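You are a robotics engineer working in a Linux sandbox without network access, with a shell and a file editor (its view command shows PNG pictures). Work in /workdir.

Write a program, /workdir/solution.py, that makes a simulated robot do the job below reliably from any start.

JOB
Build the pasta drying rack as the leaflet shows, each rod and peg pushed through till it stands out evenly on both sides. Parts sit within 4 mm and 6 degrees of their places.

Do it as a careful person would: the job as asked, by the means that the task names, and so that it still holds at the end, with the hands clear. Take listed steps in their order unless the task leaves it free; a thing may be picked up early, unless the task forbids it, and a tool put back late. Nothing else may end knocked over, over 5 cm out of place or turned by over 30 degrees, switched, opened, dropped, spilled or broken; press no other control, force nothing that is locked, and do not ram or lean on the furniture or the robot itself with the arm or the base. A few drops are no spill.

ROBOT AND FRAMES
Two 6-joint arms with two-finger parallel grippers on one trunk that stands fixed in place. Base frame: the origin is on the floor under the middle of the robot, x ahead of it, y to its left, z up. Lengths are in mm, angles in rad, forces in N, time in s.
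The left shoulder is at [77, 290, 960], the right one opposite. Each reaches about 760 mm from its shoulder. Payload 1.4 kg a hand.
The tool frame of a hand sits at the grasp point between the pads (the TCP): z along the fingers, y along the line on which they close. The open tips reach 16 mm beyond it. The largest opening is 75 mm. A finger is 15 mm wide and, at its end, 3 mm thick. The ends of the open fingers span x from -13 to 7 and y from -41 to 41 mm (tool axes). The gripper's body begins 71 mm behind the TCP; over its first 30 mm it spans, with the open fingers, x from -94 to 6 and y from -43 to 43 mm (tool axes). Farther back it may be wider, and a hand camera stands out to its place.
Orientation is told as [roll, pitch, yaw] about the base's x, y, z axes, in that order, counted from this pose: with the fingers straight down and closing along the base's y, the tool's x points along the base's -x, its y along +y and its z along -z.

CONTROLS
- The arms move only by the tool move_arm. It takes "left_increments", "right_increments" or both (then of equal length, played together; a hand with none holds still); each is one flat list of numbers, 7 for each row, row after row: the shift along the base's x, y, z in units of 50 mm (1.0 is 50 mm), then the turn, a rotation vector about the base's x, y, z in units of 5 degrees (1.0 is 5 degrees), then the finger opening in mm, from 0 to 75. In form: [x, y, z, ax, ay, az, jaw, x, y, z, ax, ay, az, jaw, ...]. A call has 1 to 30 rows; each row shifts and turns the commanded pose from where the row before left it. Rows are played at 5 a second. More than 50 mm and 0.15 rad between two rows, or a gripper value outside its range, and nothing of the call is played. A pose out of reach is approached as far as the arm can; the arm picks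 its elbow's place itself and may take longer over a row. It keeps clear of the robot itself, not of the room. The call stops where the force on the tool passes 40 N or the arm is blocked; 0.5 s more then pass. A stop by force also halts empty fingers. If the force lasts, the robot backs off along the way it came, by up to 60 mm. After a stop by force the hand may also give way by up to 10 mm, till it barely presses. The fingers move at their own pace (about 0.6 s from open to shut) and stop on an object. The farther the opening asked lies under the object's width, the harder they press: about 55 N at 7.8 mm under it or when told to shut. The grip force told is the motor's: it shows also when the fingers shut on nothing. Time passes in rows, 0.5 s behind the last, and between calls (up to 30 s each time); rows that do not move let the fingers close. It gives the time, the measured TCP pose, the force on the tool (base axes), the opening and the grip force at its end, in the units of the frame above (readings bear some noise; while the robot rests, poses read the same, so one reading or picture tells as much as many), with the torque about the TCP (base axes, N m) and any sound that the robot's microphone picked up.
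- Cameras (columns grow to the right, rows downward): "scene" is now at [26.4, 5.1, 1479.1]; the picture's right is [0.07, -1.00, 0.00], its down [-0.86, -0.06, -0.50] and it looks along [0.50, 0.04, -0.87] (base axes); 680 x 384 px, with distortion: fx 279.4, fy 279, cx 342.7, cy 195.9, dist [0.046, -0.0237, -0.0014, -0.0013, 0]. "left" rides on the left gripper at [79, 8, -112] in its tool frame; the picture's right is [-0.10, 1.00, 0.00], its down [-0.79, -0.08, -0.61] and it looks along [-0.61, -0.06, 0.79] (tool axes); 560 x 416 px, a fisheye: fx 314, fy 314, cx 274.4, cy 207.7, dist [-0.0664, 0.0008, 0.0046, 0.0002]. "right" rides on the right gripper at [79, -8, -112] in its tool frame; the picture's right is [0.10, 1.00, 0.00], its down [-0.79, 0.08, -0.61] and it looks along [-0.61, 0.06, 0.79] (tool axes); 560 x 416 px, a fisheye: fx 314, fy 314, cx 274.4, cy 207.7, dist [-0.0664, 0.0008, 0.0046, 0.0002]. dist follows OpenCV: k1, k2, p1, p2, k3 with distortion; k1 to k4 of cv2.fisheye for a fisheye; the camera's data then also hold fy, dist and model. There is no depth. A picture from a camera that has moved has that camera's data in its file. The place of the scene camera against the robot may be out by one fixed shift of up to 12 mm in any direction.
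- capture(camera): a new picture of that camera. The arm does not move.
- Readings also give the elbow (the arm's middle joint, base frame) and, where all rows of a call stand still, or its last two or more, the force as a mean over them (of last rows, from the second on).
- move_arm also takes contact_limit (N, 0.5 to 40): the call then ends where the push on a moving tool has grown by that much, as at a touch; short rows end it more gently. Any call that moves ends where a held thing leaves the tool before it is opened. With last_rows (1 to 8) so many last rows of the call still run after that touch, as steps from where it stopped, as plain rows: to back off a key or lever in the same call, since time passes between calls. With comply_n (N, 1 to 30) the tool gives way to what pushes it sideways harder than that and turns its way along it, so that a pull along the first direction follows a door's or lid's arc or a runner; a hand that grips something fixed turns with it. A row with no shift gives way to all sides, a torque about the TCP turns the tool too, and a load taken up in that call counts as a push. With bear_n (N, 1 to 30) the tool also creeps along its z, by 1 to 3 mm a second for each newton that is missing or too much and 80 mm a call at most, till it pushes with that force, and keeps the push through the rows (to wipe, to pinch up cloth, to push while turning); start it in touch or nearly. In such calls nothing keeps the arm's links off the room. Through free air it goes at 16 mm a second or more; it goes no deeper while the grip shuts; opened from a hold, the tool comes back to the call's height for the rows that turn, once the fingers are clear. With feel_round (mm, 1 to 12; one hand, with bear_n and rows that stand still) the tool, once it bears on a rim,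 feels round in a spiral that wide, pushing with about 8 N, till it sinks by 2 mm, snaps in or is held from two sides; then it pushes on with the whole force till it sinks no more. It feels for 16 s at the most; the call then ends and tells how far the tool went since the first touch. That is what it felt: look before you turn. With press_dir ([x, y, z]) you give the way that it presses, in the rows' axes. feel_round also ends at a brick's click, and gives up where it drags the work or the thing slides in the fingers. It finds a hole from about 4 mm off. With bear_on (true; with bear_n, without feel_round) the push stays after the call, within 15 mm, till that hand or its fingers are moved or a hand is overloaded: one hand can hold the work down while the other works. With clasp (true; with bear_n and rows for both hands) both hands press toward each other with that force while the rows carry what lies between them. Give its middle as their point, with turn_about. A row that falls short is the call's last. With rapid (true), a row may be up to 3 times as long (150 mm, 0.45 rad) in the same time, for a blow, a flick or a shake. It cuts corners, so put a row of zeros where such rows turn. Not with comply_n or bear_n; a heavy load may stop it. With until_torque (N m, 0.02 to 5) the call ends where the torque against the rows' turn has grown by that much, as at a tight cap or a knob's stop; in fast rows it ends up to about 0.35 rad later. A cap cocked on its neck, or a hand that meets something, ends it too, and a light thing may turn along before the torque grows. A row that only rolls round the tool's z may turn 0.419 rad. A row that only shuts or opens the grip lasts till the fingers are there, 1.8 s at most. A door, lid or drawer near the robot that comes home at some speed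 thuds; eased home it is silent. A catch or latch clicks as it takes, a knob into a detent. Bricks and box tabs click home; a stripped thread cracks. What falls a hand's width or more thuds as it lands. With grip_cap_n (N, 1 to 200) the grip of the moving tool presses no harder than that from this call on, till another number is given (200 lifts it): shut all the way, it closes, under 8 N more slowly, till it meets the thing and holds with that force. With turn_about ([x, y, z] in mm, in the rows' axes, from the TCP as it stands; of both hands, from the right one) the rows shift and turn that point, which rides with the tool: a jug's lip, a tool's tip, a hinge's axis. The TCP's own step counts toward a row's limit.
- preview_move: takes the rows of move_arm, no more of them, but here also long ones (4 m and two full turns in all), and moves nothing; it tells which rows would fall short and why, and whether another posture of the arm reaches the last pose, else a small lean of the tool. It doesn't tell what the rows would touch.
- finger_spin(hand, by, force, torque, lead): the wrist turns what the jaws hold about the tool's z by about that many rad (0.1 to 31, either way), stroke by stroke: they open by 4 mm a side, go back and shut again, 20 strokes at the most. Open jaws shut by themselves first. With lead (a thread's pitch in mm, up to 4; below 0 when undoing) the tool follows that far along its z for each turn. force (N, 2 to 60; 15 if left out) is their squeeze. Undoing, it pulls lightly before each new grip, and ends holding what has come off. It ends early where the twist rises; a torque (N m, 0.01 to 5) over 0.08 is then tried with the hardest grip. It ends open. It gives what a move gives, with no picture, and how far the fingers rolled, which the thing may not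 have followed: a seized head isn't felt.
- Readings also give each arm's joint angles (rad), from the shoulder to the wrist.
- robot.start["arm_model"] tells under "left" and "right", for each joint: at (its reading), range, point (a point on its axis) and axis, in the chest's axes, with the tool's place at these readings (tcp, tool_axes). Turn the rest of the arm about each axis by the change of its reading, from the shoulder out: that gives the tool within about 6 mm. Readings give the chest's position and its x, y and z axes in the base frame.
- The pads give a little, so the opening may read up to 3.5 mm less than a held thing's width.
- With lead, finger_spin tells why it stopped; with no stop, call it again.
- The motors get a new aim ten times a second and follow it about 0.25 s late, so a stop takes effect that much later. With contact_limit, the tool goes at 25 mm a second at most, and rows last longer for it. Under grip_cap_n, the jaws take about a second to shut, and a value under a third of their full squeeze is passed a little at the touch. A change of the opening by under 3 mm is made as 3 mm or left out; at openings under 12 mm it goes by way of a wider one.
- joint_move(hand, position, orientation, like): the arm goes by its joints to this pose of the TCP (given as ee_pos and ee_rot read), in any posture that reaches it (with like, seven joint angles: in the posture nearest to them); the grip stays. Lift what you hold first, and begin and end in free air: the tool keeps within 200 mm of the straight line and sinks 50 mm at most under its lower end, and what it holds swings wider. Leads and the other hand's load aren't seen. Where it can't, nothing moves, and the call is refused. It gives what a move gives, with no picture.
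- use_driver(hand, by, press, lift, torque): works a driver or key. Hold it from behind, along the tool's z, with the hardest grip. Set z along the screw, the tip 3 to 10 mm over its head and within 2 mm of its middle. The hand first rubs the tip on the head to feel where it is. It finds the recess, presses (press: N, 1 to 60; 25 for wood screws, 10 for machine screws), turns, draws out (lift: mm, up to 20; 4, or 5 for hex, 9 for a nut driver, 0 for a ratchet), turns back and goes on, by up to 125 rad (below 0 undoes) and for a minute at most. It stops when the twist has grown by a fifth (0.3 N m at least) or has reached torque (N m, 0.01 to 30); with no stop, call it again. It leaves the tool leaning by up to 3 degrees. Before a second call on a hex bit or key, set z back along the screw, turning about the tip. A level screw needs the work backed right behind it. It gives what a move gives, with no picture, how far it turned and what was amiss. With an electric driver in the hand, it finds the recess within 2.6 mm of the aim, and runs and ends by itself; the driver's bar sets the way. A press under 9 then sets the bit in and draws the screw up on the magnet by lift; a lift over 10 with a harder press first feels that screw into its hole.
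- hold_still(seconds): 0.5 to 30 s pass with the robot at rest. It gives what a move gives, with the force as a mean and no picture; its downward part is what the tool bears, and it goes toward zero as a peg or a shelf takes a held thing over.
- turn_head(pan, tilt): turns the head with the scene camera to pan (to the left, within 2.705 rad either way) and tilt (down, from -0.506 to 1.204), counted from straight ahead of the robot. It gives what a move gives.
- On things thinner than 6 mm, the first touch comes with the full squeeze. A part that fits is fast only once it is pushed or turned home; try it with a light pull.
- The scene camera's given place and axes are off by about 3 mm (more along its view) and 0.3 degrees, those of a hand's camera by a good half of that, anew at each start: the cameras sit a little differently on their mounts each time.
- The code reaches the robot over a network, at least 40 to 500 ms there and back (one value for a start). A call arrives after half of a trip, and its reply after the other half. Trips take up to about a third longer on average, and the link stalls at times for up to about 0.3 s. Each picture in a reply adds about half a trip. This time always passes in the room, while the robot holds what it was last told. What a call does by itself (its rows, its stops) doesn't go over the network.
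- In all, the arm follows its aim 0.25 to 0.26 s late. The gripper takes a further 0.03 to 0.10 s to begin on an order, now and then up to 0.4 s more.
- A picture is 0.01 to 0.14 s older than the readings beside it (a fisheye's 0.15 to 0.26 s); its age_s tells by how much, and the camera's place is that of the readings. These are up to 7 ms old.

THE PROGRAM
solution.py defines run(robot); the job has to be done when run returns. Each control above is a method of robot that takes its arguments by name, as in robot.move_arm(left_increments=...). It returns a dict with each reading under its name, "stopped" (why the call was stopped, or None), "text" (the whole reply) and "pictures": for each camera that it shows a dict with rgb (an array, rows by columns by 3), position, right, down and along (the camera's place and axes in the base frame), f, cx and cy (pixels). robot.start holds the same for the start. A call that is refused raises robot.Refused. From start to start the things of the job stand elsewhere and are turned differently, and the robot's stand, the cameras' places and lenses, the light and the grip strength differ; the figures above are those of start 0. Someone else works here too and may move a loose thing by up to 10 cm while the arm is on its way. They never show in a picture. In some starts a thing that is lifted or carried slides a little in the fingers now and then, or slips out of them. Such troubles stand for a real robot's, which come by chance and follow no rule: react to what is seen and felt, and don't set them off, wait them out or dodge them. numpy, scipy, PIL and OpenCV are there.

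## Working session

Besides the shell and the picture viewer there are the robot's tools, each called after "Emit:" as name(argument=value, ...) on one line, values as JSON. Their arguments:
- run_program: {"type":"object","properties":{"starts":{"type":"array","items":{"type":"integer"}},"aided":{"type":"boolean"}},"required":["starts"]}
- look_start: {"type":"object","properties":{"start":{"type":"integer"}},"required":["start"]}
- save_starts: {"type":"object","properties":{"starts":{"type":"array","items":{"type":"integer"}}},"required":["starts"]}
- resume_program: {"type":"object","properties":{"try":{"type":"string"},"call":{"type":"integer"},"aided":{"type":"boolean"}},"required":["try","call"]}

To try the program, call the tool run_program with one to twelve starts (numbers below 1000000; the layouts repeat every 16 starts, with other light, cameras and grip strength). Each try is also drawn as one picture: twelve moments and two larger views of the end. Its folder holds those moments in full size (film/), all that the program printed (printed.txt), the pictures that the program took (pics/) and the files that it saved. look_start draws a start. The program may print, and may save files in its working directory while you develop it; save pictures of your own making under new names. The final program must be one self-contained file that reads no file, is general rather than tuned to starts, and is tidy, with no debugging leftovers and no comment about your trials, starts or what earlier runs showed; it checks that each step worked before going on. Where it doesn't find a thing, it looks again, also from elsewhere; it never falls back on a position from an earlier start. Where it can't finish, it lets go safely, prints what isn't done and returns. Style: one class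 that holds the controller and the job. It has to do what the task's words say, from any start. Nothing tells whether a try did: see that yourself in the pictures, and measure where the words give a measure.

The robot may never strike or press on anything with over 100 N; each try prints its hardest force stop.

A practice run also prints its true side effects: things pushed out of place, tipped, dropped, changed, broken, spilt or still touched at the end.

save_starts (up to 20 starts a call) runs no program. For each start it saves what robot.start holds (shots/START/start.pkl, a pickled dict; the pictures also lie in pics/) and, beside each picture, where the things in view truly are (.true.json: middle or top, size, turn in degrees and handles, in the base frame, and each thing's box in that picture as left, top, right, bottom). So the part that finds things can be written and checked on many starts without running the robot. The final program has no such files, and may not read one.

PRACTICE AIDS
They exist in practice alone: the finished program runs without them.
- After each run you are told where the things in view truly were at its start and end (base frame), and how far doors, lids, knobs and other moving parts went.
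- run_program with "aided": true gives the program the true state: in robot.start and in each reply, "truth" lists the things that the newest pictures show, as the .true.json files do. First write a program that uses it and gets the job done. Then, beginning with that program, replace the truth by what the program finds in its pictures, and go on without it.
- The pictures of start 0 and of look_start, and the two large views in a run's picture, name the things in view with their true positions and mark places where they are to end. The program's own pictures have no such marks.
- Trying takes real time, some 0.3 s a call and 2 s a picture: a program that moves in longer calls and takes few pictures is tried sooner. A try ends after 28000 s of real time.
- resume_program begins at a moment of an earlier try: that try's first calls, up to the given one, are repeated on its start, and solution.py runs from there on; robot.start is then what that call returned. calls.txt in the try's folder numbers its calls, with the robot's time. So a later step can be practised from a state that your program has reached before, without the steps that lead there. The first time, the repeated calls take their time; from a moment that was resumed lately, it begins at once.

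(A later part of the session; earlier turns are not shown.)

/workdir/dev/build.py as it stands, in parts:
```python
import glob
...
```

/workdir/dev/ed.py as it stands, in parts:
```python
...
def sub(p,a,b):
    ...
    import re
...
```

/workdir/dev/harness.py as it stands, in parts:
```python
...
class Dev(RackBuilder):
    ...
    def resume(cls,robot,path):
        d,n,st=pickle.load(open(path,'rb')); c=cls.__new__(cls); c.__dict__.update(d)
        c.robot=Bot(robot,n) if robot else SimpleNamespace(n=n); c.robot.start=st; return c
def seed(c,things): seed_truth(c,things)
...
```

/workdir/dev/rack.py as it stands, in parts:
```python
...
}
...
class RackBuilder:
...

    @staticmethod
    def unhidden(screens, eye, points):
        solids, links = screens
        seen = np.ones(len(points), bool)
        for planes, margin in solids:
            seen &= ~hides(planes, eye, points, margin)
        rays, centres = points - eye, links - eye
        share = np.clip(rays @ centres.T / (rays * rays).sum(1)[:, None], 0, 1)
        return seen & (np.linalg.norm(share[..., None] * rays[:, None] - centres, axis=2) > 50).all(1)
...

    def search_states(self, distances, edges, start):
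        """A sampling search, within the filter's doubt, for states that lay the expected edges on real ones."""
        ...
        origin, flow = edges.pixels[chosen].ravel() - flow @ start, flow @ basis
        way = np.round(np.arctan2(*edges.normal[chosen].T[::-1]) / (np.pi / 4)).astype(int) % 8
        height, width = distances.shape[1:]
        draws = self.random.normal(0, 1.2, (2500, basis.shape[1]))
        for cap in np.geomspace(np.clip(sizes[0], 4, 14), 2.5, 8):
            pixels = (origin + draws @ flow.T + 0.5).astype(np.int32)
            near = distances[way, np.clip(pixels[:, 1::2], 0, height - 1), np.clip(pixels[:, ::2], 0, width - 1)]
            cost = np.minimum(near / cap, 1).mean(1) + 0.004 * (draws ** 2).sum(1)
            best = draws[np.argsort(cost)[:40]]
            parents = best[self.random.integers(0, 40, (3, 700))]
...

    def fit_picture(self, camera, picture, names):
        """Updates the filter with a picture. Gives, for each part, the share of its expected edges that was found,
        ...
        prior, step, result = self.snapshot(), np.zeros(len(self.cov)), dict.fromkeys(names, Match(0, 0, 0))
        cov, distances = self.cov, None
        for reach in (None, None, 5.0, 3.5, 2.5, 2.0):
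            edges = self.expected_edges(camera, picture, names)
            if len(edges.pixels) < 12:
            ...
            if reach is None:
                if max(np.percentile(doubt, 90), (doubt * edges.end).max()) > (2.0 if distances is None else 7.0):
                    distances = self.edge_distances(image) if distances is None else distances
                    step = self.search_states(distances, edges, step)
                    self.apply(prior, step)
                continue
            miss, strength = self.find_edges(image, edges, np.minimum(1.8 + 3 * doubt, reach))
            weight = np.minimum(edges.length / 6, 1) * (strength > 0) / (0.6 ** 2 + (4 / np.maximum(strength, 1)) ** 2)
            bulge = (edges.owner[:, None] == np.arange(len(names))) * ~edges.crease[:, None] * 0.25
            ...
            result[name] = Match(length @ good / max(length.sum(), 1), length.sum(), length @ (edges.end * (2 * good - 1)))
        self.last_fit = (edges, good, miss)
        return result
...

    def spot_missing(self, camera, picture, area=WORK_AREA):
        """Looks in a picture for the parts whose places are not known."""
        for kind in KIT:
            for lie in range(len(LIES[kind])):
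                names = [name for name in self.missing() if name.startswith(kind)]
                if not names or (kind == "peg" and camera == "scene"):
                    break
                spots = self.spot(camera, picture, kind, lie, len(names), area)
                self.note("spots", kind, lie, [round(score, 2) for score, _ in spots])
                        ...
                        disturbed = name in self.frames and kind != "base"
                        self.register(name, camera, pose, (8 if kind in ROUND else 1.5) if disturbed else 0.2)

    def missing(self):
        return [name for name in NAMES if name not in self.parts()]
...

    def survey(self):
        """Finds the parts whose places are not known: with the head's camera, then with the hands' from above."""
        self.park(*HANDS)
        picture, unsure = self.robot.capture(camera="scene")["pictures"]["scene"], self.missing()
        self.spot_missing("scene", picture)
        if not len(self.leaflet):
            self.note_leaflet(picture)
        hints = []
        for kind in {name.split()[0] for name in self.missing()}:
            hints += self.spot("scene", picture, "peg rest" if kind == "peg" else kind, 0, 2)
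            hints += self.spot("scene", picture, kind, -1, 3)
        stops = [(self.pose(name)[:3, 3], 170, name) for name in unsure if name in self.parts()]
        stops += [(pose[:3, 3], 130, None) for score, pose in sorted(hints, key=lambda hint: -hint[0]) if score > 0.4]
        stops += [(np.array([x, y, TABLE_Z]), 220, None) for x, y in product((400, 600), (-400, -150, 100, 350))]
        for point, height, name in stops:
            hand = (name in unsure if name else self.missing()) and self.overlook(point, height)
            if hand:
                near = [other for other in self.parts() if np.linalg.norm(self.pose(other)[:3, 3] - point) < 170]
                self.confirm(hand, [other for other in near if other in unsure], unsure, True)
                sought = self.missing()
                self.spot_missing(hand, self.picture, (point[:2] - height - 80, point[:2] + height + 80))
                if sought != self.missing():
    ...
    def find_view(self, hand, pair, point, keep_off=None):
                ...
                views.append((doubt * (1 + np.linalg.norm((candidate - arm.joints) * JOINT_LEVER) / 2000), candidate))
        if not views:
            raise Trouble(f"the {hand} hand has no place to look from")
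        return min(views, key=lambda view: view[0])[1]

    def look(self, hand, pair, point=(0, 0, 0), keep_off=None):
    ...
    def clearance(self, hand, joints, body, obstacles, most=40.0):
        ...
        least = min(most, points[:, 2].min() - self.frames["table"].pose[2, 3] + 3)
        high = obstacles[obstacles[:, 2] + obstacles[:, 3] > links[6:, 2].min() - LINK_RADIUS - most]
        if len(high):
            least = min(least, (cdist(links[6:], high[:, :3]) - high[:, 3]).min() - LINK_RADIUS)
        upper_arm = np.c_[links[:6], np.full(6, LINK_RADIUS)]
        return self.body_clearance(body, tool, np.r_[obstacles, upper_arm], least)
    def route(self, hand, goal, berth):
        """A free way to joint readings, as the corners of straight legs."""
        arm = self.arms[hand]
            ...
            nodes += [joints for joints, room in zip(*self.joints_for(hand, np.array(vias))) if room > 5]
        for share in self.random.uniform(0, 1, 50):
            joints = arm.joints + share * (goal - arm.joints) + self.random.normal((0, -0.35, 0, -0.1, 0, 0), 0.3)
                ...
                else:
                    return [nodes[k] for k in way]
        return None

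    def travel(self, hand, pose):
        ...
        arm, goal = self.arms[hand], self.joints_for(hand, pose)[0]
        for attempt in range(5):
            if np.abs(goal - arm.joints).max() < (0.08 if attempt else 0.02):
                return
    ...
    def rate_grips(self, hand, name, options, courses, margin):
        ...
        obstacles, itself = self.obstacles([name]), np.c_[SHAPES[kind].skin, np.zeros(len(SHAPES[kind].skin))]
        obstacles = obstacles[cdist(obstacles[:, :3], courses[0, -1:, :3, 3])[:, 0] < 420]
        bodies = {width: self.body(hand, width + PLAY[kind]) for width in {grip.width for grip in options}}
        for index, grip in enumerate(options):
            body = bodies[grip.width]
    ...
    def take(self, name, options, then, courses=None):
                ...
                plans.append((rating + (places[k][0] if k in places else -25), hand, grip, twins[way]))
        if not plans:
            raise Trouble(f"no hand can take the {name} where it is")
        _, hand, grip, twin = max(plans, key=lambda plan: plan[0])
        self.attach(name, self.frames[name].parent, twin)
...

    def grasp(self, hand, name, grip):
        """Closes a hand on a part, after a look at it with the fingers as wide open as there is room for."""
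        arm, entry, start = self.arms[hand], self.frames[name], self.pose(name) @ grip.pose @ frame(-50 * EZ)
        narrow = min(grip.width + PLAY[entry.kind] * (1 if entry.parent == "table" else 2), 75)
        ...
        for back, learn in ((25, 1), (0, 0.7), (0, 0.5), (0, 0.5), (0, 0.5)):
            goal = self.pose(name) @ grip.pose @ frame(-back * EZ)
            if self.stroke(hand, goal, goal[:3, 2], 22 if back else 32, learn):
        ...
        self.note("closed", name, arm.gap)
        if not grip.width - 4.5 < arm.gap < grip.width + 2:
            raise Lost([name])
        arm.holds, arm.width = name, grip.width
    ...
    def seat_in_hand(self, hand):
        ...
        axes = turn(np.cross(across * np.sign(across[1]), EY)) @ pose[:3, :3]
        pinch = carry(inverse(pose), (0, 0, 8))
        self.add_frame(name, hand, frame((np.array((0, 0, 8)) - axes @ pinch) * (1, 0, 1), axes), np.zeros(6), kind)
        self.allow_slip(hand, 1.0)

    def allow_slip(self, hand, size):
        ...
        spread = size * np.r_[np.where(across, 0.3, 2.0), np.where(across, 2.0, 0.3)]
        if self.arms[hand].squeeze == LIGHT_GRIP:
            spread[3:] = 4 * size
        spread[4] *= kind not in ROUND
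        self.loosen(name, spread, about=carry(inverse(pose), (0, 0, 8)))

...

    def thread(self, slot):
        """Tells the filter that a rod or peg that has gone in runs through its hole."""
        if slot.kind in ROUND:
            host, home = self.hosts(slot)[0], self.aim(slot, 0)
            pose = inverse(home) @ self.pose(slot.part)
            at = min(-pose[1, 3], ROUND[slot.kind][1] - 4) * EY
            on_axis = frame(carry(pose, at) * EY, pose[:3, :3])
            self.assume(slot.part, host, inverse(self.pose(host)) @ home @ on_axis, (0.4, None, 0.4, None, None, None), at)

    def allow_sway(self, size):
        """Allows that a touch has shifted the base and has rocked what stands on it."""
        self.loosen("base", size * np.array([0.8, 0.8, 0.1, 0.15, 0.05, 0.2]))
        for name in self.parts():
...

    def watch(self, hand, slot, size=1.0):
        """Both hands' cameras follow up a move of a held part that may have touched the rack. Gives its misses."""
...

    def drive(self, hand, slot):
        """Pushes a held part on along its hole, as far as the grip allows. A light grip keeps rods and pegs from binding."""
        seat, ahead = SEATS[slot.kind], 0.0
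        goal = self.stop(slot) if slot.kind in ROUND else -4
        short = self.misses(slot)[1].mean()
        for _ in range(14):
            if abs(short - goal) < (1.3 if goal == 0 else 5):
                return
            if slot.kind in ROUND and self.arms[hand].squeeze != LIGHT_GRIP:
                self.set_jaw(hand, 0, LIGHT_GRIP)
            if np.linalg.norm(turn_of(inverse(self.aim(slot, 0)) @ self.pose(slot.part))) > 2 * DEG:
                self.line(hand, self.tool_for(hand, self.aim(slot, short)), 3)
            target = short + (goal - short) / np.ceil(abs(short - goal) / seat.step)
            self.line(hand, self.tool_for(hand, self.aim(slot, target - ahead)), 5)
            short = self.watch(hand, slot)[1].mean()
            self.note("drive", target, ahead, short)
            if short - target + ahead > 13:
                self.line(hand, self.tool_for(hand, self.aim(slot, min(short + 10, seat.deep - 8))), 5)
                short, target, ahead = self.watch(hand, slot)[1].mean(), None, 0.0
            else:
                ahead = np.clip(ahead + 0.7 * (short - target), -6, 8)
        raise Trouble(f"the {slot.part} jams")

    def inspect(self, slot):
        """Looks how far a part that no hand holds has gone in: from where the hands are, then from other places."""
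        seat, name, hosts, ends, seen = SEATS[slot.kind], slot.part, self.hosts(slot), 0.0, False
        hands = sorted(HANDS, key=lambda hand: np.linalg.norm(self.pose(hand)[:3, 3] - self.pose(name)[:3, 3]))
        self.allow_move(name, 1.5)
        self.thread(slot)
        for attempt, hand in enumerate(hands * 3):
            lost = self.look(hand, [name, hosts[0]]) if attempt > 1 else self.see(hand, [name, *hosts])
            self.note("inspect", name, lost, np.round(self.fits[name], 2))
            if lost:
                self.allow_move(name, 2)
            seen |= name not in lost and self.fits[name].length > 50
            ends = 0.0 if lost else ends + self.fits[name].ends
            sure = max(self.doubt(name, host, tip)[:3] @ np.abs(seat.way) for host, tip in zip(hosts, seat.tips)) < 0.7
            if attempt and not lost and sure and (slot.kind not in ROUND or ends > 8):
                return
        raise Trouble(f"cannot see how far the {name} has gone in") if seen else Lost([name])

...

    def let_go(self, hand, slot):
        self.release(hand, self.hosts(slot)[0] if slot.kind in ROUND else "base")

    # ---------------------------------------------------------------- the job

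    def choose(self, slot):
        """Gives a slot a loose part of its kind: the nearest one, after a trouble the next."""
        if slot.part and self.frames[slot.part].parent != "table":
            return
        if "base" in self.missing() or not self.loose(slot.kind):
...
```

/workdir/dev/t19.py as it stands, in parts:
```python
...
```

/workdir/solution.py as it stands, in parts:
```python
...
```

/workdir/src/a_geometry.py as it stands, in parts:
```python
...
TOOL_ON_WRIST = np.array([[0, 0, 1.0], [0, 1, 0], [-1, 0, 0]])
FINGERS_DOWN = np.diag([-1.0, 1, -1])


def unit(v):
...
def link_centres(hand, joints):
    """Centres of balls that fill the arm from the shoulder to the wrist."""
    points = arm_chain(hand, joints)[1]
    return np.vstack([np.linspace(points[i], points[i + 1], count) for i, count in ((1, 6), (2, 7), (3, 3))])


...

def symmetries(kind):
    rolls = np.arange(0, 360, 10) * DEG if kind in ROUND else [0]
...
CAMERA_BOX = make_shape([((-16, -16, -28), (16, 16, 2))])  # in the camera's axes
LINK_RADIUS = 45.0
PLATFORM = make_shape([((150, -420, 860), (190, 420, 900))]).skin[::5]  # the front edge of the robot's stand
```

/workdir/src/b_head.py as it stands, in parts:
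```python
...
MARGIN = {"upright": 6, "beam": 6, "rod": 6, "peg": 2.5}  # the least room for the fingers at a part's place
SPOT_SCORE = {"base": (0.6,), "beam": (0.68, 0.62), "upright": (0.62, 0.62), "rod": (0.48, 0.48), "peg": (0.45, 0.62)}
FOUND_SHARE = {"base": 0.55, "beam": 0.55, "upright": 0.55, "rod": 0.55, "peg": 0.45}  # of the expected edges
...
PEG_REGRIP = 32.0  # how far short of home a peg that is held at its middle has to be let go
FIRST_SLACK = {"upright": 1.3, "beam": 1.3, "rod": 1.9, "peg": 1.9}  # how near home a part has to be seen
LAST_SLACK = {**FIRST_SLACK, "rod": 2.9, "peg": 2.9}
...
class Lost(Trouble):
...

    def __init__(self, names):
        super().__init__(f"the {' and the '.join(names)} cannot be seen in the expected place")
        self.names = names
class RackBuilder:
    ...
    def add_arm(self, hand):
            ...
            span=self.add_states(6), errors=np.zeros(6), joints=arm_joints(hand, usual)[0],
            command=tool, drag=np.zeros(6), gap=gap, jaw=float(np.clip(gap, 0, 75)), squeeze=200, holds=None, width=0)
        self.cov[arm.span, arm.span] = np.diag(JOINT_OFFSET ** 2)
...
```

View /workdir/pics/m.png

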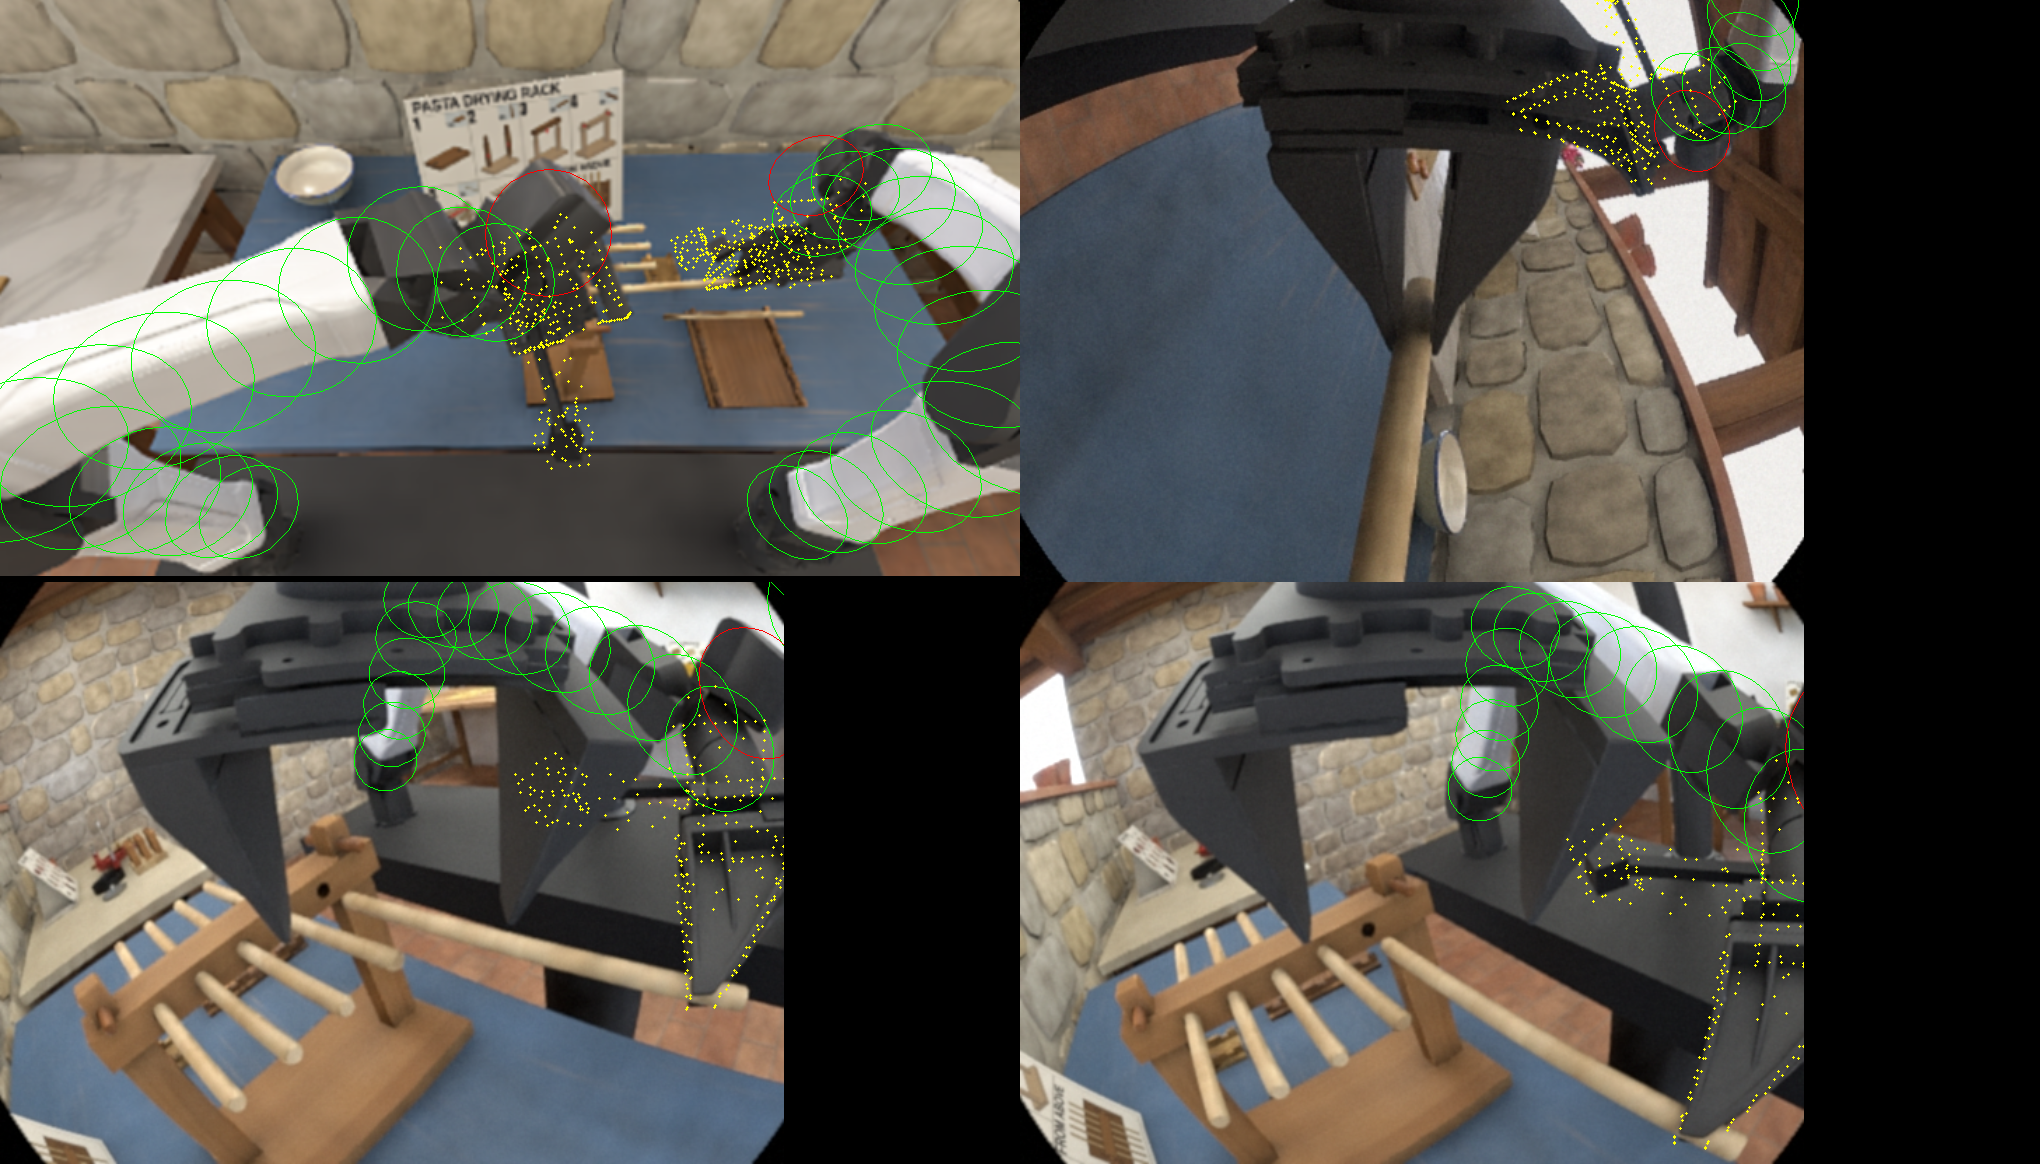

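```bash
cd /workdir/dev; cp -r ../src ../src_027; cat > e1.py <<'E'
from ed import *
# --- arm model
sub(A,'''    """Centres of balls that fill the arm from the shoulder to the wrist."""
    points = arm_chain(hand, joints)[1]
    return np.vstack([np.linspace(points[i], points[i + 1], count) for i, count in ((1, 6), (2, 7), (3, 3))])
''','''    """Centres of balls that fill the upper arm (six), the forearm, the wrist and the motor on top of it."""
    (_, shoulder, elbow, bend, wrist, _), axes = arm_chain(hand, joints)[1:]
    bulge = elbow + 40 * unit(np.cross(bend - elbow, axes[2]))
    return np.vstack([np.linspace(shoulder, elbow, 6), np.linspace(bulge, bend, 7), (bend + wrist) / 2, wrist, wrist + 62 * axes[4]])
''')
sub(E,'''        high = obstacles[obstacles[:, 2] + obstacles[:, 3] > links[6:, 2].min() - LINK_RADIUS - most]
        if len(high):
            least = min(least, (cdist(links[6:], high[:, :3]) - high[:, 3]).min() - LINK_RADIUS)
''','''        high = obstacles[obstacles[:, 2] + obstacles[:, 3] > links[1:, 2].min() - LINK_RADIUS - most]
        if len(high):
            least = min(least, (cdist(links[1:], high[:, :3]) - high[:, 3]).min() - LINK_RADIUS)
''')
sub(F,'''        obstacles = obstacles[cdist(obstacles[:, :3], courses[0, -1:, :3, 3])[:, 0] < 420]
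''','''        obstacles = obstacles[cdist(obstacles[:, :3], courses[0, -1:, :3, 3])[:, 0] < 420]
        obstacles = np.r_[obstacles, [(*arm_root(OTHER[hand]) + up * EZ, SHOULDER_ROOM) for up in range(0, 270, 50)]]
''')
sub(A,'''LINK_RADIUS = 45.0
''','''LINK_RADIUS = 45.0
SHOULDER_ROOM = 105.0  # what an upper arm needs round its root to turn
''')
# --- routes
sub(B,'''squeeze=200, holds=None, width=0)''','''squeeze=200, holds=None, width=0,
            trail=[])''')
sub(E,'''        """A free way to joint readings, as the corners of straight legs."""''','''        """A free way to joint readings, as the corners of straight legs. The corners of the last ways serve again."""''')
sub(E,'''        for share in self.random.uniform(0, 1, 50):''','''        nodes += arm.trail
        for share in self.random.uniform(0, 1, 50):''')
sub(E,'''                    return [nodes[k] for k in way]
''','''                    arm.trail = ([nodes[k] for k in way] + arm.trail)[:14]
                    return [nodes[k] for k in way]
''')
method(E,'travel','''
    def travel(self, hand, pose, make_room=True):
        """Takes a hand to a pose by a free way, with a wider berth for the other arm if the robot holds it back.
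        If there is none, the other hand makes room, unless it holds something."""
        arm, goal, other = self.arms[hand], self.joints_for(hand, pose)[0], OTHER[hand]
        for attempt in range(6):
            if np.abs(goal - arm.joints).max() < (0.08 if attempt else 0.02):
                return
            legs = self.route(hand, goal, 15.0 + 12 * attempt)
            if (legs is None or attempt > 1) and make_room and not self.arms[other].holds:
                self.travel(other, parking_pose(other), False)
                return self.travel(hand, pose, False)
            if legs is None:
                raise Trouble(f"no free way for the {hand} hand")
            path = []
            for start, end in zip(legs, legs[1:]):
                count = 2 + int(np.linalg.norm((end - start) * JOINT_LEVER) / 28)
                path += [start + (end - start) * (1 - np.cos(np.pi * (k + 1) / count)) / 2 for k in range(count)]
            if self.follow(hand, path, 0.6) not in (None, SHORT):
                raise Trouble(f"the {hand} arm was stopped on its way")
        raise Trouble(f"the {hand} arm did not get to its goal")
''')
sub(D,'''        if not views:
            raise Trouble(f"the {hand} hand has no place to look from")
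        return min(views, key=lambda view: view[0])[1]
''','''        for _, candidate in sorted(views, key=lambda view: view[0])[:6]:
            if self.route(hand, candidate, 15.0):
                return candidate
        raise Trouble(f"the {hand} hand has no place to look from")
''')
# --- ends of round parts
sub(C,'''    def search_states(self''','''    @staticmethod
    def mismatch(distances, pixels, normal, cap):
        """From 0 to 1, how far rows of edge samples lie from real edges that face their way."""
        way = np.round(np.arctan2(normal[:, 1], normal[:, 0]) / (np.pi / 4)).astype(int) % 8
        u, v = (np.clip((pixels[:, k::2] + 0.5).astype(np.int32), 0, distances.shape[2 - k] - 1) for k in (0, 1))
        return np.minimum(distances[way, v, u] / cap, 1).mean(1)

    def search_states(self''')
sub(C,'''        way = np.round(np.arctan2(*edges.normal[chosen].T[::-1]) / (np.pi / 4)).astype(int) % 8
        height, width = distances.shape[1:]
''','')
sub(C,'''            pixels = (origin + draws @ flow.T + 0.5).astype(np.int32)
            near = distances[way, np.clip(pixels[:, 1::2], 0, height - 1), np.clip(pixels[:, ::2], 0, width - 1)]
            cost = np.minimum(near / cap, 1).mean(1) + 0.004 * (draws ** 2).sum(1)
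''','''            cost = self.mismatch(distances, origin + draws @ flow.T, edges.normal[chosen], cap) + 0.004 * (draws ** 2).sum(1)
''')
sub(C,'''    def fit_picture(self''','''    def search_ends(self, distances, edges, cov):
        """A change of the states that slides rods and pegs till their ends lie on real edges."""
        change = np.zeros(len(cov))
        for owner in np.unique(edges.owner[edges.end]):
            own = edges.end & (edges.owner == owner)
            slope = np.einsum("ni,nij->nj", edges.normal[own], edges.slope[own])
            doubt = np.sqrt(np.maximum(((slope @ cov) * slope).sum(1), 0.01))
            sigmas = np.linspace(-3.5, 3.5, 2 * int(7 * doubt.max()) + 3)
            changes = change + sigmas[:, None] * (cov @ slope[doubt.argmax()]) / doubt.max()
            pixels = edges.pixels[own].ravel() + changes @ edges.slope[own].reshape(-1, len(cov)).T
            cost = self.mismatch(distances, pixels, edges.normal[own], 2.5) + 0.025 * sigmas ** 2
            if cost.min() < 0.7:
                change = changes[cost.argmin()]
        return change

    def fit_picture(self''')
sub(C,'''        cov, distances = self.cov, None
        for reach in (None, None, 5.0, 3.5, 2.5, 2.0):
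''','''        cov, distances = self.cov, self.edge_distances(image)
        for stage, reach in enumerate((None, None, 5.0, 3.5, 2.5, 2.0)):
''')
sub(C,'''                if max(np.percentile(doubt, 90), (doubt * edges.end).max()) > (2.0 if distances is None else 7.0):
                    distances = self.edge_distances(image) if distances is None else distances
                    step''','''                if max(np.percentile(doubt, 90), (doubt * edges.end).max()) > (7.0 if stage else 2.0):
                    step''')
sub(C,'''            miss, strength = self.find_edges(image, edges, np.minimum(1.8 + 3 * doubt, reach))
''','''            if stage == 4:
                change = self.search_ends(distances, edges, cov)
                step, edges.pixels = step + change, edges.pixels + edges.slope @ change
            miss, strength = self.find_edges(image, edges, np.minimum(1.8 + 3 * doubt, reach))
            strength *= ~edges.end | (stage >= 4)
''')
# --- survey
sub(DS,'''    def spot_missing(self, camera, picture, area=WORK_AREA):
        """Looks in a picture for the parts whose places are not known."""
        for kind in KIT:
            for lie in range(len(LIES[kind])):
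                names = [name for name in self.missing() if name.startswith(kind)]
                if not names or (kind == "peg" and camera == "scene"):
                    break
''','''    def spot_missing(self, camera, picture, point=None, reach=0.0):
        """Looks in a picture, all over or round a point, for the parts whose places are not known, and confirms them.
        Pegs are too small for the head's camera."""
        sought = self.missing()
        for kind in KIT:
            around = reach + (0 if kind == "peg" else 150)
            area = (point[:2] - around, point[:2] + around) if reach else WORK_AREA
            for lie in range(len(LIES[kind])):
                names = [name for name in self.missing() if name.startswith(kind)]
                if not names or (kind == "peg" and camera == "scene"):
                    break
''')
sub(DS,'''(8 if kind in ROUND else 1.5) if disturbed else 0.2)
''','''(8 if kind in ROUND else 1.5) if disturbed else 0.2)
        self.confirm([name for name in sought if name in self.parts()])
''')
method(DS,'survey','''
    def survey(self):
        """Finds the parts whose places are not known: with the head's camera, then with the hands' from above."""
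        self.park(*HANDS)
        picture = self.robot.capture(camera="scene")["pictures"]["scene"]
        if not len(self.leaflet):
            self.note_leaflet(picture)
        self.spot_missing("scene", picture)
        hints = []
        for kind in {name.split()[0] for name in self.missing()}:
            hints += [(score + 0.2, pose) for score, pose in self.spot("scene", picture, "peg rest" if kind == "peg" else kind, 0, 2)]
            hints += self.spot("scene", picture, kind, -1, 3)
        self.note("hints", [(round(score, 2), pose[:2, 3].round()) for score, pose in hints])
        stops = [(pose[:3, 3], 130) for score, pose in sorted(hints, key=lambda hint: -hint[0]) if score > 0.45]
        stops += [(np.array([x, y, TABLE_Z]), 220) for x, y in product((350, 580), (-450, -220, 10, 240, 470))]
        for point, height in stops:
            hand = self.missing() and self.overlook(point, height)
            if hand:
                self.see(hand)
                self.spot_missing(hand, self.picture, point, 0.7 * height)
''')
method(DS,'confirm','''
    def confirm(self, names):
        """Checks spotted parts from above with the hands' cameras, and forgets those that are not there."""
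        while names:
            point = self.pose(names[0])[:3, 3]
            hand = self.overlook(point, 130 if names[0].startswith("peg") else 170)
            near = [name for name in names if hand and np.linalg.norm(self.pose(name)[:3, 3] - point) < 170]
            lost = self.see(hand, near) if hand else []
            clear = [name for name in near if self.fits[name].length > 1.5 * SHAPES[self.frames[name].kind].radius]
            for name in lost:
                self.forget(name)
            names = [name for name in names[1:] if name not in lost + clear]
''')
sub(B,'"peg": (0.45, 0.62)}','"peg": (0.45, 0.72)}')
sub(B,'FIRST_SLACK = {"upright": 1.3, "beam": 1.3,','FIRST_SLACK = {"upright": 2.3, "beam": 1.6,')
# --- holding
sub(F,'''        if not plans:
            raise Trouble(f"no hand can take the {name} where it is")
''','''        if not plans:
            raise Lost([name], "cannot be taken")
''')
sub(B,'''    def __init__(self, names):
        super().__init__(f"the {' and the '.join(names)} cannot be seen in the expected place")''','''    def __init__(self, names, sign="cannot be seen"):
        super().__init__(f"the {' and the '.join(names)} {sign} in the expected place")''')
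sub(F,'''        if not grip.width - 4.5 < arm.gap < grip.width + 2:
            raise Lost([name])''','''        if not grip.width - 4.5 < arm.gap < grip.width + 2:
            raise Lost([name], "cannot be felt")''')
sub(F,'''    def grasp(self, hand, name, grip):''','''    def grip_pose(self, name, grip):
        """The tool's pose for a grip. At a rod or peg that hangs askew in its hole the pads stand square to the hole,
        so that they swing it into line as they close."""
        entry, tool = self.frames[name], self.pose(name) @ grip.pose
        if entry.kind not in ROUND or entry.parent in ("table", *HANDS):
            return tool
        axis = self.pose(entry.parent)[:3, 1]
        pivot = carry(self.pose(name), np.clip(inverse(entry.pose)[1, 3], -ROUND[entry.kind][1], ROUND[entry.kind][1]) * EY)
        return frame(pivot, turn(np.cross(axis, tool[:3, 1]) * (axis @ tool[:3, 1]))) @ shifted(tool, -pivot)

    def grasp(self, hand, name, grip):''')
sub(F,'''self.frames[name], self.pose(name) @ grip.pose @ frame(-50 * EZ)''','''self.frames[name], self.grip_pose(name, grip) @ frame(-50 * EZ)''')
sub(F,'''            goal = self.pose(name) @ grip.pose @ frame(-back * EZ)''','''            goal = self.grip_pose(name, grip) @ frame(-back * EZ)''')
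sub(F,'''        pinch = carry(inverse(pose), (0, 0, 8))
        self.add_frame(name, hand, frame((np.array((0, 0, 8)) - axes @ pinch) * (1, 0, 1), axes), np.zeros(6), kind)
''','''        self.add_frame(name, hand, frame(swivelled(pose, axes)[:3, 3] * (1, 0, 1), axes), np.zeros(6), kind)
''')
sub(F,'about=carry(inverse(pose), (0, 0, 8)))','about=carry(inverse(pose), PINCH))')
sub(A,'''def symmetries(kind):''','''def swivelled(load, axes):
    """The pose in the tool's axes of a held part, turned between the pads to other axes."""
    return frame(PINCH - axes @ carry(inverse(load), PINCH), axes)


def symmetries(kind):''')
sub(A,'''FINGERS_DOWN = np.diag([-1.0, 1, -1])
''','''FINGERS_DOWN = np.diag([-1.0, 1, -1])
PINCH = 8 * EZ  # where the pads bear on a part, in the tool's axes
''')
# --- fitting
method(G,'thread','''
    def thread(self, slot):
        """Tells the filter that a part that has gone in runs through its holes, or its holes round the tenons."""
        seat = SEATS[slot.kind]
        for host, tip in zip(self.hosts(slot), seat.tips):
            if slot.kind in ROUND:
                tip = min(-(inverse(self.aim(slot, 0)) @ self.pose(slot.part))[1, 3], tip[1] - 4) * EY
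            hole = carry(inverse(self.pose(host)), self.site(slot)[:3, 3]) * (slot.kind != "beam")
            pose = self.relation(slot.part, host, tip)[0]
            on_axis = frame(np.where(seat.way, pose[:3, 3], hole), pose[:3, :3])
            self.assume(slot.part, host, on_axis, [None if share else 0.4 for share in seat.way] + [None] * 3, tip)
''')
sub(G,'''    def watch(self, hand, slot, size=1.0):''','''    def watch(self, hand, slot, size=1.0, inside=False):''')
sub(G,'''        if self.arms[hand].squeeze == LIGHT_GRIP:
            self.thread(slot)
''','''        if inside:
            self.thread(slot)
''')
method(G,'drive','''
    def drive(self, hand, slot):
        """Pushes a held part on along its hole, till it is as far as the grip allows or sticks for the third time.
        Rods and pegs bind unless the grip is light and the pads stay in line with the hole."""
        seat, round_part, axes = SEATS[slot.kind], slot.kind in ROUND, self.load(hand)[1][:3, :3]
        goal, ahead, stuck = self.stop(slot) if round_part else -4.0, 0.0, 0
        short, near = self.misses(slot)[1].mean(), 1.4 if goal == 0 else 6.0

        def tool(depth):
            load = self.load(hand)[1]
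            return self.aim(slot, depth) @ inverse(swivelled(load, axes) if round_part else load)

        for _ in range(12):
            if abs(short - goal) < near or stuck == 3:
                return
            if round_part:
                self.set_jaw(hand, 0, LIGHT_GRIP)
            if np.linalg.norm(turn_of(inverse(tool(short)) @ self.pose(hand))) > 2 * DEG:
                self.line(hand, tool(short), 3)
            target = short + (goal - short) / np.ceil(abs(short - goal) / seat.step)
            self.line(hand, tool(target - ahead), 5)
            before, short = short, self.watch(hand, slot, inside=True)[1].mean()
            self.note("drive", target, ahead, short)
            if short - target + ahead > 9 and before - short < 0.4 * (before - target) and short > goal + near:
                self.line(hand, tool(min(short + 6, seat.deep - 8)), 5)
                short, ahead, stuck = self.watch(hand, slot, inside=True)[1].mean(), 0.0, stuck + 1
            else:
                ahead = np.clip(ahead + 0.7 * (short - target), -6, 8)
''')
sub(G,'''            if lost:
                self.allow_move(name, 2)
            seen |= name not in lost and self.fits[name].length > 50
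            ends = 0.0 if lost else ends + self.fits[name].ends
''','''            seen |= name not in lost and self.fits[name].length > 50
            ends += self.fits[name].ends
            if lost or ends < 0:
                self.allow_move(name, 2)
                ends = 0.0
''')
sub(G,'for attempt in range(5):\n            hand = self.holder','for attempt in range(6):\n            hand = self.holder')
E
python e1.py && cd .. && python dev/build.py && cd dev && python t19.py && python refit.py 027_start35 309 "peg 1" 70 && python t17.py
```

```text
587 81.0 15 [ 152.87  211.59 1060.25   45.  ] [ -75.96  -54.49 -166.32] [  81.38  315.27 1061.34]
[[311.93 218.91 943.65]
 [331.19 -40.37 945.48]]
590 35.0 18 [ 153.01  211.08 1059.13   45.  ] [ -76.02  -54.44 -166.34] [ 109.2   275.72 1076.75]
[[311.98 218.13 942.34]
 [331.08 -41.16 944.48]]
592 52.0 16 [ 153.08  211.13 1058.34   45.  ] [ -76.38  -55.18 -167.55] [  89.58  284.49 1067.48]
[[313.56 218.65 939.95]
 [331.52 -40.7  943.47]]
594 56.0 16 [ 152.72  211.12 1057.32   45.  ] [ -76.09  -55.52 -167.37] [  84.25  285.01 1067.97]
[[312.78 218.51 938.78]
 [331.28 -40.8  943.1 ]]
[] {'beam': array([  0.86, 904.83,   0.  ]), 'upright 0': array([  0.88, 290.78,   0.  ]), 'peg 1': array([  0.9 , 125.72,  -4.75])}
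peg 1 [-1.23  7.33 -2.63  5.1   0.   -0.34]
right [449.98  -8.18 903.42] [ 447.3    40.53 1027.29] [-1.05  0.85  1.72 -0.54  1.37  1.14] 74.8
clear 25.62460770725994 25.62460770725994
(array([ 0.62,  0.1 ,  1.53,  1.33, -0.07,  0.62]), np.float64(31.515912378668844)) 40.0Traceback (most recent call last):
  File "/workdir/dev/t17.py", line 9, in <module>
    t=time.time(); print(c.route(hand,g[0],berth),time.time()-t)
                         ~~~~~~~^^^^^^^^^^^^^^^^^
  File "/workdir/dev/rack.py", line 1229, in route
    nodes += arm.trail
             ^^^^^^^^^
AttributeError: 'types.SimpleNamespace' object has no attribute 'trail'
```

```bash
cd /workdir/dev; python - <<'E'
import re
s=open('harness.py').read()
s=s.replace("        c.robot=Bot(robot,n)","        for a in c.arms.values(): a.__dict__.setdefault('trail',[])\n        c.robot=Bot(robot,n)")
open('harness.py','w').write(s)
E
cat > t21.py <<'E'
from refit import *
os.chdir('/tmp')
c,cam,r=load('027_start35',309); name='peg 1'
p0=c.pose(name); print(c.doubt(name,'upright 0'), c.doubt(name,cam+' camera'))
oa=c.apply
def ap(s,st):
    oa(s,st); print('  ',offset(inverse(p0)@c.pose(name))*(1,1,1,57,57,57))
c.apply=ap
oe=c.search_ends
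def se(d,e,cov):
    own=e.end&(e.owner==[n for n in c.parts()].index(name)); print('ends',own.sum(),e.pixels[own].round(1),e.normal[own].round(1))
    sl=np.einsum("ni,nij->nj", e.normal[own], e.slope[own]); print(np.sqrt(((sl@cov)*sl).sum(1)))
    ch=oe(d,e,cov); print('change',ch[c.frames[name].span]); return ch
c.search_ends=se
print(c.fit_picture(cam,c.picture,c.parts())[name])
E
python t21.py
```

```text
[0.23 2.67 1.04 0.03 0.01 0.01] [0.82 2.81 1.14 0.03 0.01 0.01]
   [-1.42  7.2  -2.42  4.47  0.05 -0.32]
   [-1.33  7.47 -2.62  5.39  0.01 -0.35]
   [-1.35  7.4  -2.62  5.27  0.01 -0.34]
ends 7 [[319.5 112.4]
 [319.7 114.2]
 [320.  115.7]
 [320.4 116.8]
 [319.8 108.3]
 [319.5 109.2]
 [319.4 110.6]] [[-1.   0.1]
 [-1.   0.1]
 [-1.   0.2]
 [-0.9  0.4]
 [-0.9 -0.4]
 [-1.  -0.1]
 [-1.  -0. ]]
[1.72 1.71 1.7  1.61 1.51 1.69 1.72]
change [0. 0. 0. 0. 0. 0.]
   [-1.31  7.39 -2.63  5.18  0.01 -0.34]
   [-1.23  7.33 -2.63  5.1   0.   -0.34]
Match(share=np.float64(0.9038887821047585), length=np.float64(125.71784951257189), ends=np.float64(-4.7478513729349885))
```

```bash
cd /workdir/dev; cat > t22.py <<'E'
from refit import *
os.chdir('/tmp')
ims=[]
for run,n,name in (('027_start35',308,'peg 1'),('027_start34',212,'peg 1'),('027_start34',304,'peg 0'),('027_start33',212,'peg 0'),('027_start33',388,'peg 1')):
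  for order,sag in (((0,1),0),((0,1),4),((1,0),0),((1,0),4)):
    c,_,_=load(run,n); c.note=lambda *w:None
    p0=c.pose(name); e=c.frames[name]
    mouth=carry(p0,23*EY); new=frame(mouth,turn(np.cross(p0[:3,1],EZ)*sag*DEG))@shifted(p0,-mouth)
    e.pose=inverse(c.pose(e.parent))@new
    out=''
    for k in order:
        _,cam,r=load(run,n+k); c.picture=r['pictures'][cam]
        lost=c.see(cam,[name,e.parent],fresh=False)
        out+=f" | {cam[0]} {np.round(c.fits[name],2)} {(offset(inverse(p0)@c.pose(name))*(1,1,1,57,57,57)).round(1)[[1,3,5]]}"
        if order==(0,1) and sag==0 and k==0:
            z=4; b=overlay(c,cam,c.picture,z); u,v=project(c.picture,carry(inverse(c.pose(cam+' camera')),c.pose(name)[:3,3])); u,v=int((559-u)*z),int((415-v)*z); ims.append(b[v-200:v+200,u-160:u+160])
    print(run[-2:],n,sag,out)
mosaic(ims,5)
E
python t22.py
```

```text
35 308 0  | r [  0.8  110.43   3.44] [-0.7  0.6 -0.1] | l [  0.9  125.72  -4.75] [ 6.6  5.7 -0.5]
35 308 4  | r [  0.82 112.48   0.  ] [-0.4  3.9 -0.6] | l [  0.96 151.31   5.93] [ 0.1  6.8 -0.6]
35 308 0  | l [  0.97 146.92   9.28] [0.  6.3 1. ] | r [  0.81 137.33   4.8 ] [-0.4  6.4 -0.5]
35 308 4  | l [  1.   151.48   9.34] [-0.1  6.8  0.1] | r [  0.84 138.6    4.8 ] [-0.4  6.9 -0.6]
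34 212 0  | r [  0.73 174.91  13.75] [-3.2  1.1 -3.2] | l [ 0.48 99.76  9.39] [-3.4 -0.6 -2.9]
34 212 4  | r [  0.74 178.09  13.37] [-1.5  3.9 -3.7] | l [ 0.86 57.59  4.07] [ 0.3  5.2 -3.8]
34 212 0  | l [  0.49 115.55  -8.48] [-2.1 -0.3 -1.2] | r [  0.83 166.18  12.17] [-0.4 -1.2 -2.8]
34 212 4  | l [ 0.86 56.68  4.05] [-0.1  5.6 -2.8] | r [  0.74 170.41  13.15] [ 0.4  5.3 -3.9]
34 304 0  | r [  0.87 160.1   12.11] [-0.7  0.7 -1.3] | l [ 0.88 81.29 -9.81] [ 3.2  5.1 -1.6]
34 304 4  | r [  0.83 165.16  10.04] [ 0.7  3.2 -1.6] | l [ 0.88 81.47 -9.81] [ 3.4  6.2 -1.8]
34 304 0  | l [ 1.   86.05  9.71] [-1.   5.3 -2. ] | r [  0.89 170.18  13.32] [-0.7  5.5 -1.7]
34 304 4  | l [ 0.98 86.15  9.72] [-0.9  6.2 -2.3] | r [  0.87 171.51  13.23] [-0.4  6.4 -1.9]
33 212 0  | r [  0.67 157.28  11.87] [ 1.1  0.3 -2.9] | l [ 0.94 84.56 -3.57] [ 3.   2.5 -3.2]
33 212 4  | r [  0.64 175.36  13.35] [-0.8  3.7 -3.8] | l [ 0.9  90.09 -0.67] [-0.7  3.5 -3.7]
33 212 0  | l [ 1.   91.69  8.7 ] [ 0.1  3.2 -2.9] | r [  0.59 169.76  -8.96] [ 0.1  3.  -3.3]
33 212 4  | l [ 1.   91.6   9.91] [ 0.1  3.9 -3.2] | r [  0.63 170.83  -5.44] [ 0.1  3.6 -3.7]
33 388 0  | r [ 1.   85.27 14.02] [3.5 4.3 1. ] | l [  0.87 137.61  -0.77] [0.4 5.9 1.2]
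33 388 4  | r [ 1.   85.98 13.94] [1.9 6.1 1.2] | l [  0.83 142.02  -3.61] [0.2 6.6 1.3]
33 388 0  | l [  0.85 146.15   0.11] [-2.6  6.   1.8] | r [  0.79  88.01 -13.73] [-2.2  6.2  1.3]
33 388 4  | l [  0.9  145.95   4.06] [-0.9  6.5  1.7] | r [ 1.   83.92 13.82] [-0.4  6.8  1.2]
```

```bash
cd /workdir/dev; cat > e2.py <<'E'
from ed import *
method(G,'let_go','''
    def let_go(self, hand, slot):
        """Leaves a part in its hole. A peg that is in by its tip alone sags."""
        short, entry = self.misses(slot)[1].max(), self.frames[slot.part]
        self.release(hand, self.hosts(slot)[0] if slot.kind in ROUND else "base")
        if slot.kind == "peg" and short > 28:
            rim, up = (short - 11) * EY, self.pose(slot.part)[2, :3]
            entry.pose = entry.pose @ frame(rim, turn(np.cross(EY, up) * PEG_SAG)) @ frame(-rim)
''')
sub(B,'''FIRST_SLACK =''','''PEG_SAG = 5 * DEG
FIRST_SLACK =''')
sub(G,'''        for attempt, hand in enumerate(hands * 3):
            lost = self.look''','''        for attempt, hand in enumerate(hands[::-1] + hands * 2):
            lost = self.look''')
E
python e2.py; cd ..; python dev/build.py; cat > dev/final.py <<'E'
"""python dev/final.py OUT: rack.py without the notes"""
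import ast,sys
src=open('/workdir/dev/rack.py').read(); lines=src.split('\n'); drop=set()
for n in ast.walk(ast.parse(src)):
    if isinstance(n,ast.Expr) and isinstance(n.value,ast.Call) and getattr(n.value.func,'attr','')=='note': drop|=set(range(n.lineno-1,n.end_lineno))
    if isinstance(n,ast.FunctionDef) and n.name=='note': drop|=set(range(n.lineno-2,n.end_lineno))
    if isinstance(n,ast.Assign) and getattr(n.targets[0],'attr','')=='last_fit': drop.add(n.lineno-1)
out='\n'.join(l for i,l in enumerate(lines) if i not in drop)
ast.parse(out); assert 'note(' not in out.replace('note_leaflet(','')
open(sys.argv[1],'w').write(out); print(len(out.split('\n')),'lines, longest',max(map(len,out.split('\n'))))
E
python dev/final.py /tmp/final.py; cp solution.py dev/sol_dev.py; cd dev; python - <<'E'
# offline smoke test of the changed pieces
from refit import *
os.chdir('/tmp')
c,cam,r=load('027_start33',219); sl=c.next_slot()
g=grips('peg',True)[20]
for tw in symmetries('peg')[:9:4]:
    g2=SimpleNamespace(pose=tw@g.pose)
    a=c.pose(sl.part)@g2.pose; b=c.grip_pose(sl.part,g2); ax=c.pose('upright 0')[:3,1]
    print(ax@a[:3,1],ax@b[:3,1],carry(inverse(c.site(sl)),a[:3,3]),carry(inverse(c.site(sl)),b[:3,3]))
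for n in (76,174,238,456):
    try: c,cam,r=load('027_start33',n)
    except Exception as e: print(e); continue
    sl=c.next_slot(); c.misses(sl); c.thread(sl); c.misses(sl)
E
```

```text
1815 lines, longest 137
0.07738845813858071 0.00030954188150441724 [ -9.75 -59.91  -1.19] [ -8.39 -60.07   2.59]
0.04946494382277392 8.074588321546283e-05 [ -5.55 -60.36   3.84] [ -3.31 -60.42   5.14]
-0.0016037674493239692 -2.7500036167534545e-09 [  0.91 -60.52   5.  ] [  0.83 -60.52   5.01]
[75] tip upright 0 [ -0.75   0.68 -20.98] [ 0.16  0.2  -0.15] [1.06 0.85 0.97]
[75] tip upright 0 [ -0.03   0.09 -20.75] [ 0.05  0.09 -0.15] [0.33 0.29 0.92]
[173] tip beam [ -0.85   1.36 -44.05] [ -0.85   0.   -44.14] [ 0.17 -0.02  0.35] [1.35 1.1  0.44] [0.42 1.13 0.35]
[173] tip beam [ -0.01   0.29 -44.28] [ -0.01   0.27 -44.11] [0.18 0.04 0.01] [0.34 0.31 0.36] [0.2  0.36 0.24]
[237] tip peg 0 [ 0.22 24.79 -0.1 ] [ 0.2   0.22 -1.93] [0.39 0.69 0.53]
[237] tip peg 0 [ 0.32 24.8  -0.03] [ 0.25  0.22 -2.02] [0.32 0.69 0.42]
[455] tip rod 0 [-0.26 90.16 -0.24] [-0.21 -0.19  0.26] [0.2  0.34 0.8 ]
[455] tip rod 0 [-0.27 90.16 -0.25] [-0.21 -0.19  0.26] [0.2  0.34 0.7 ]
```

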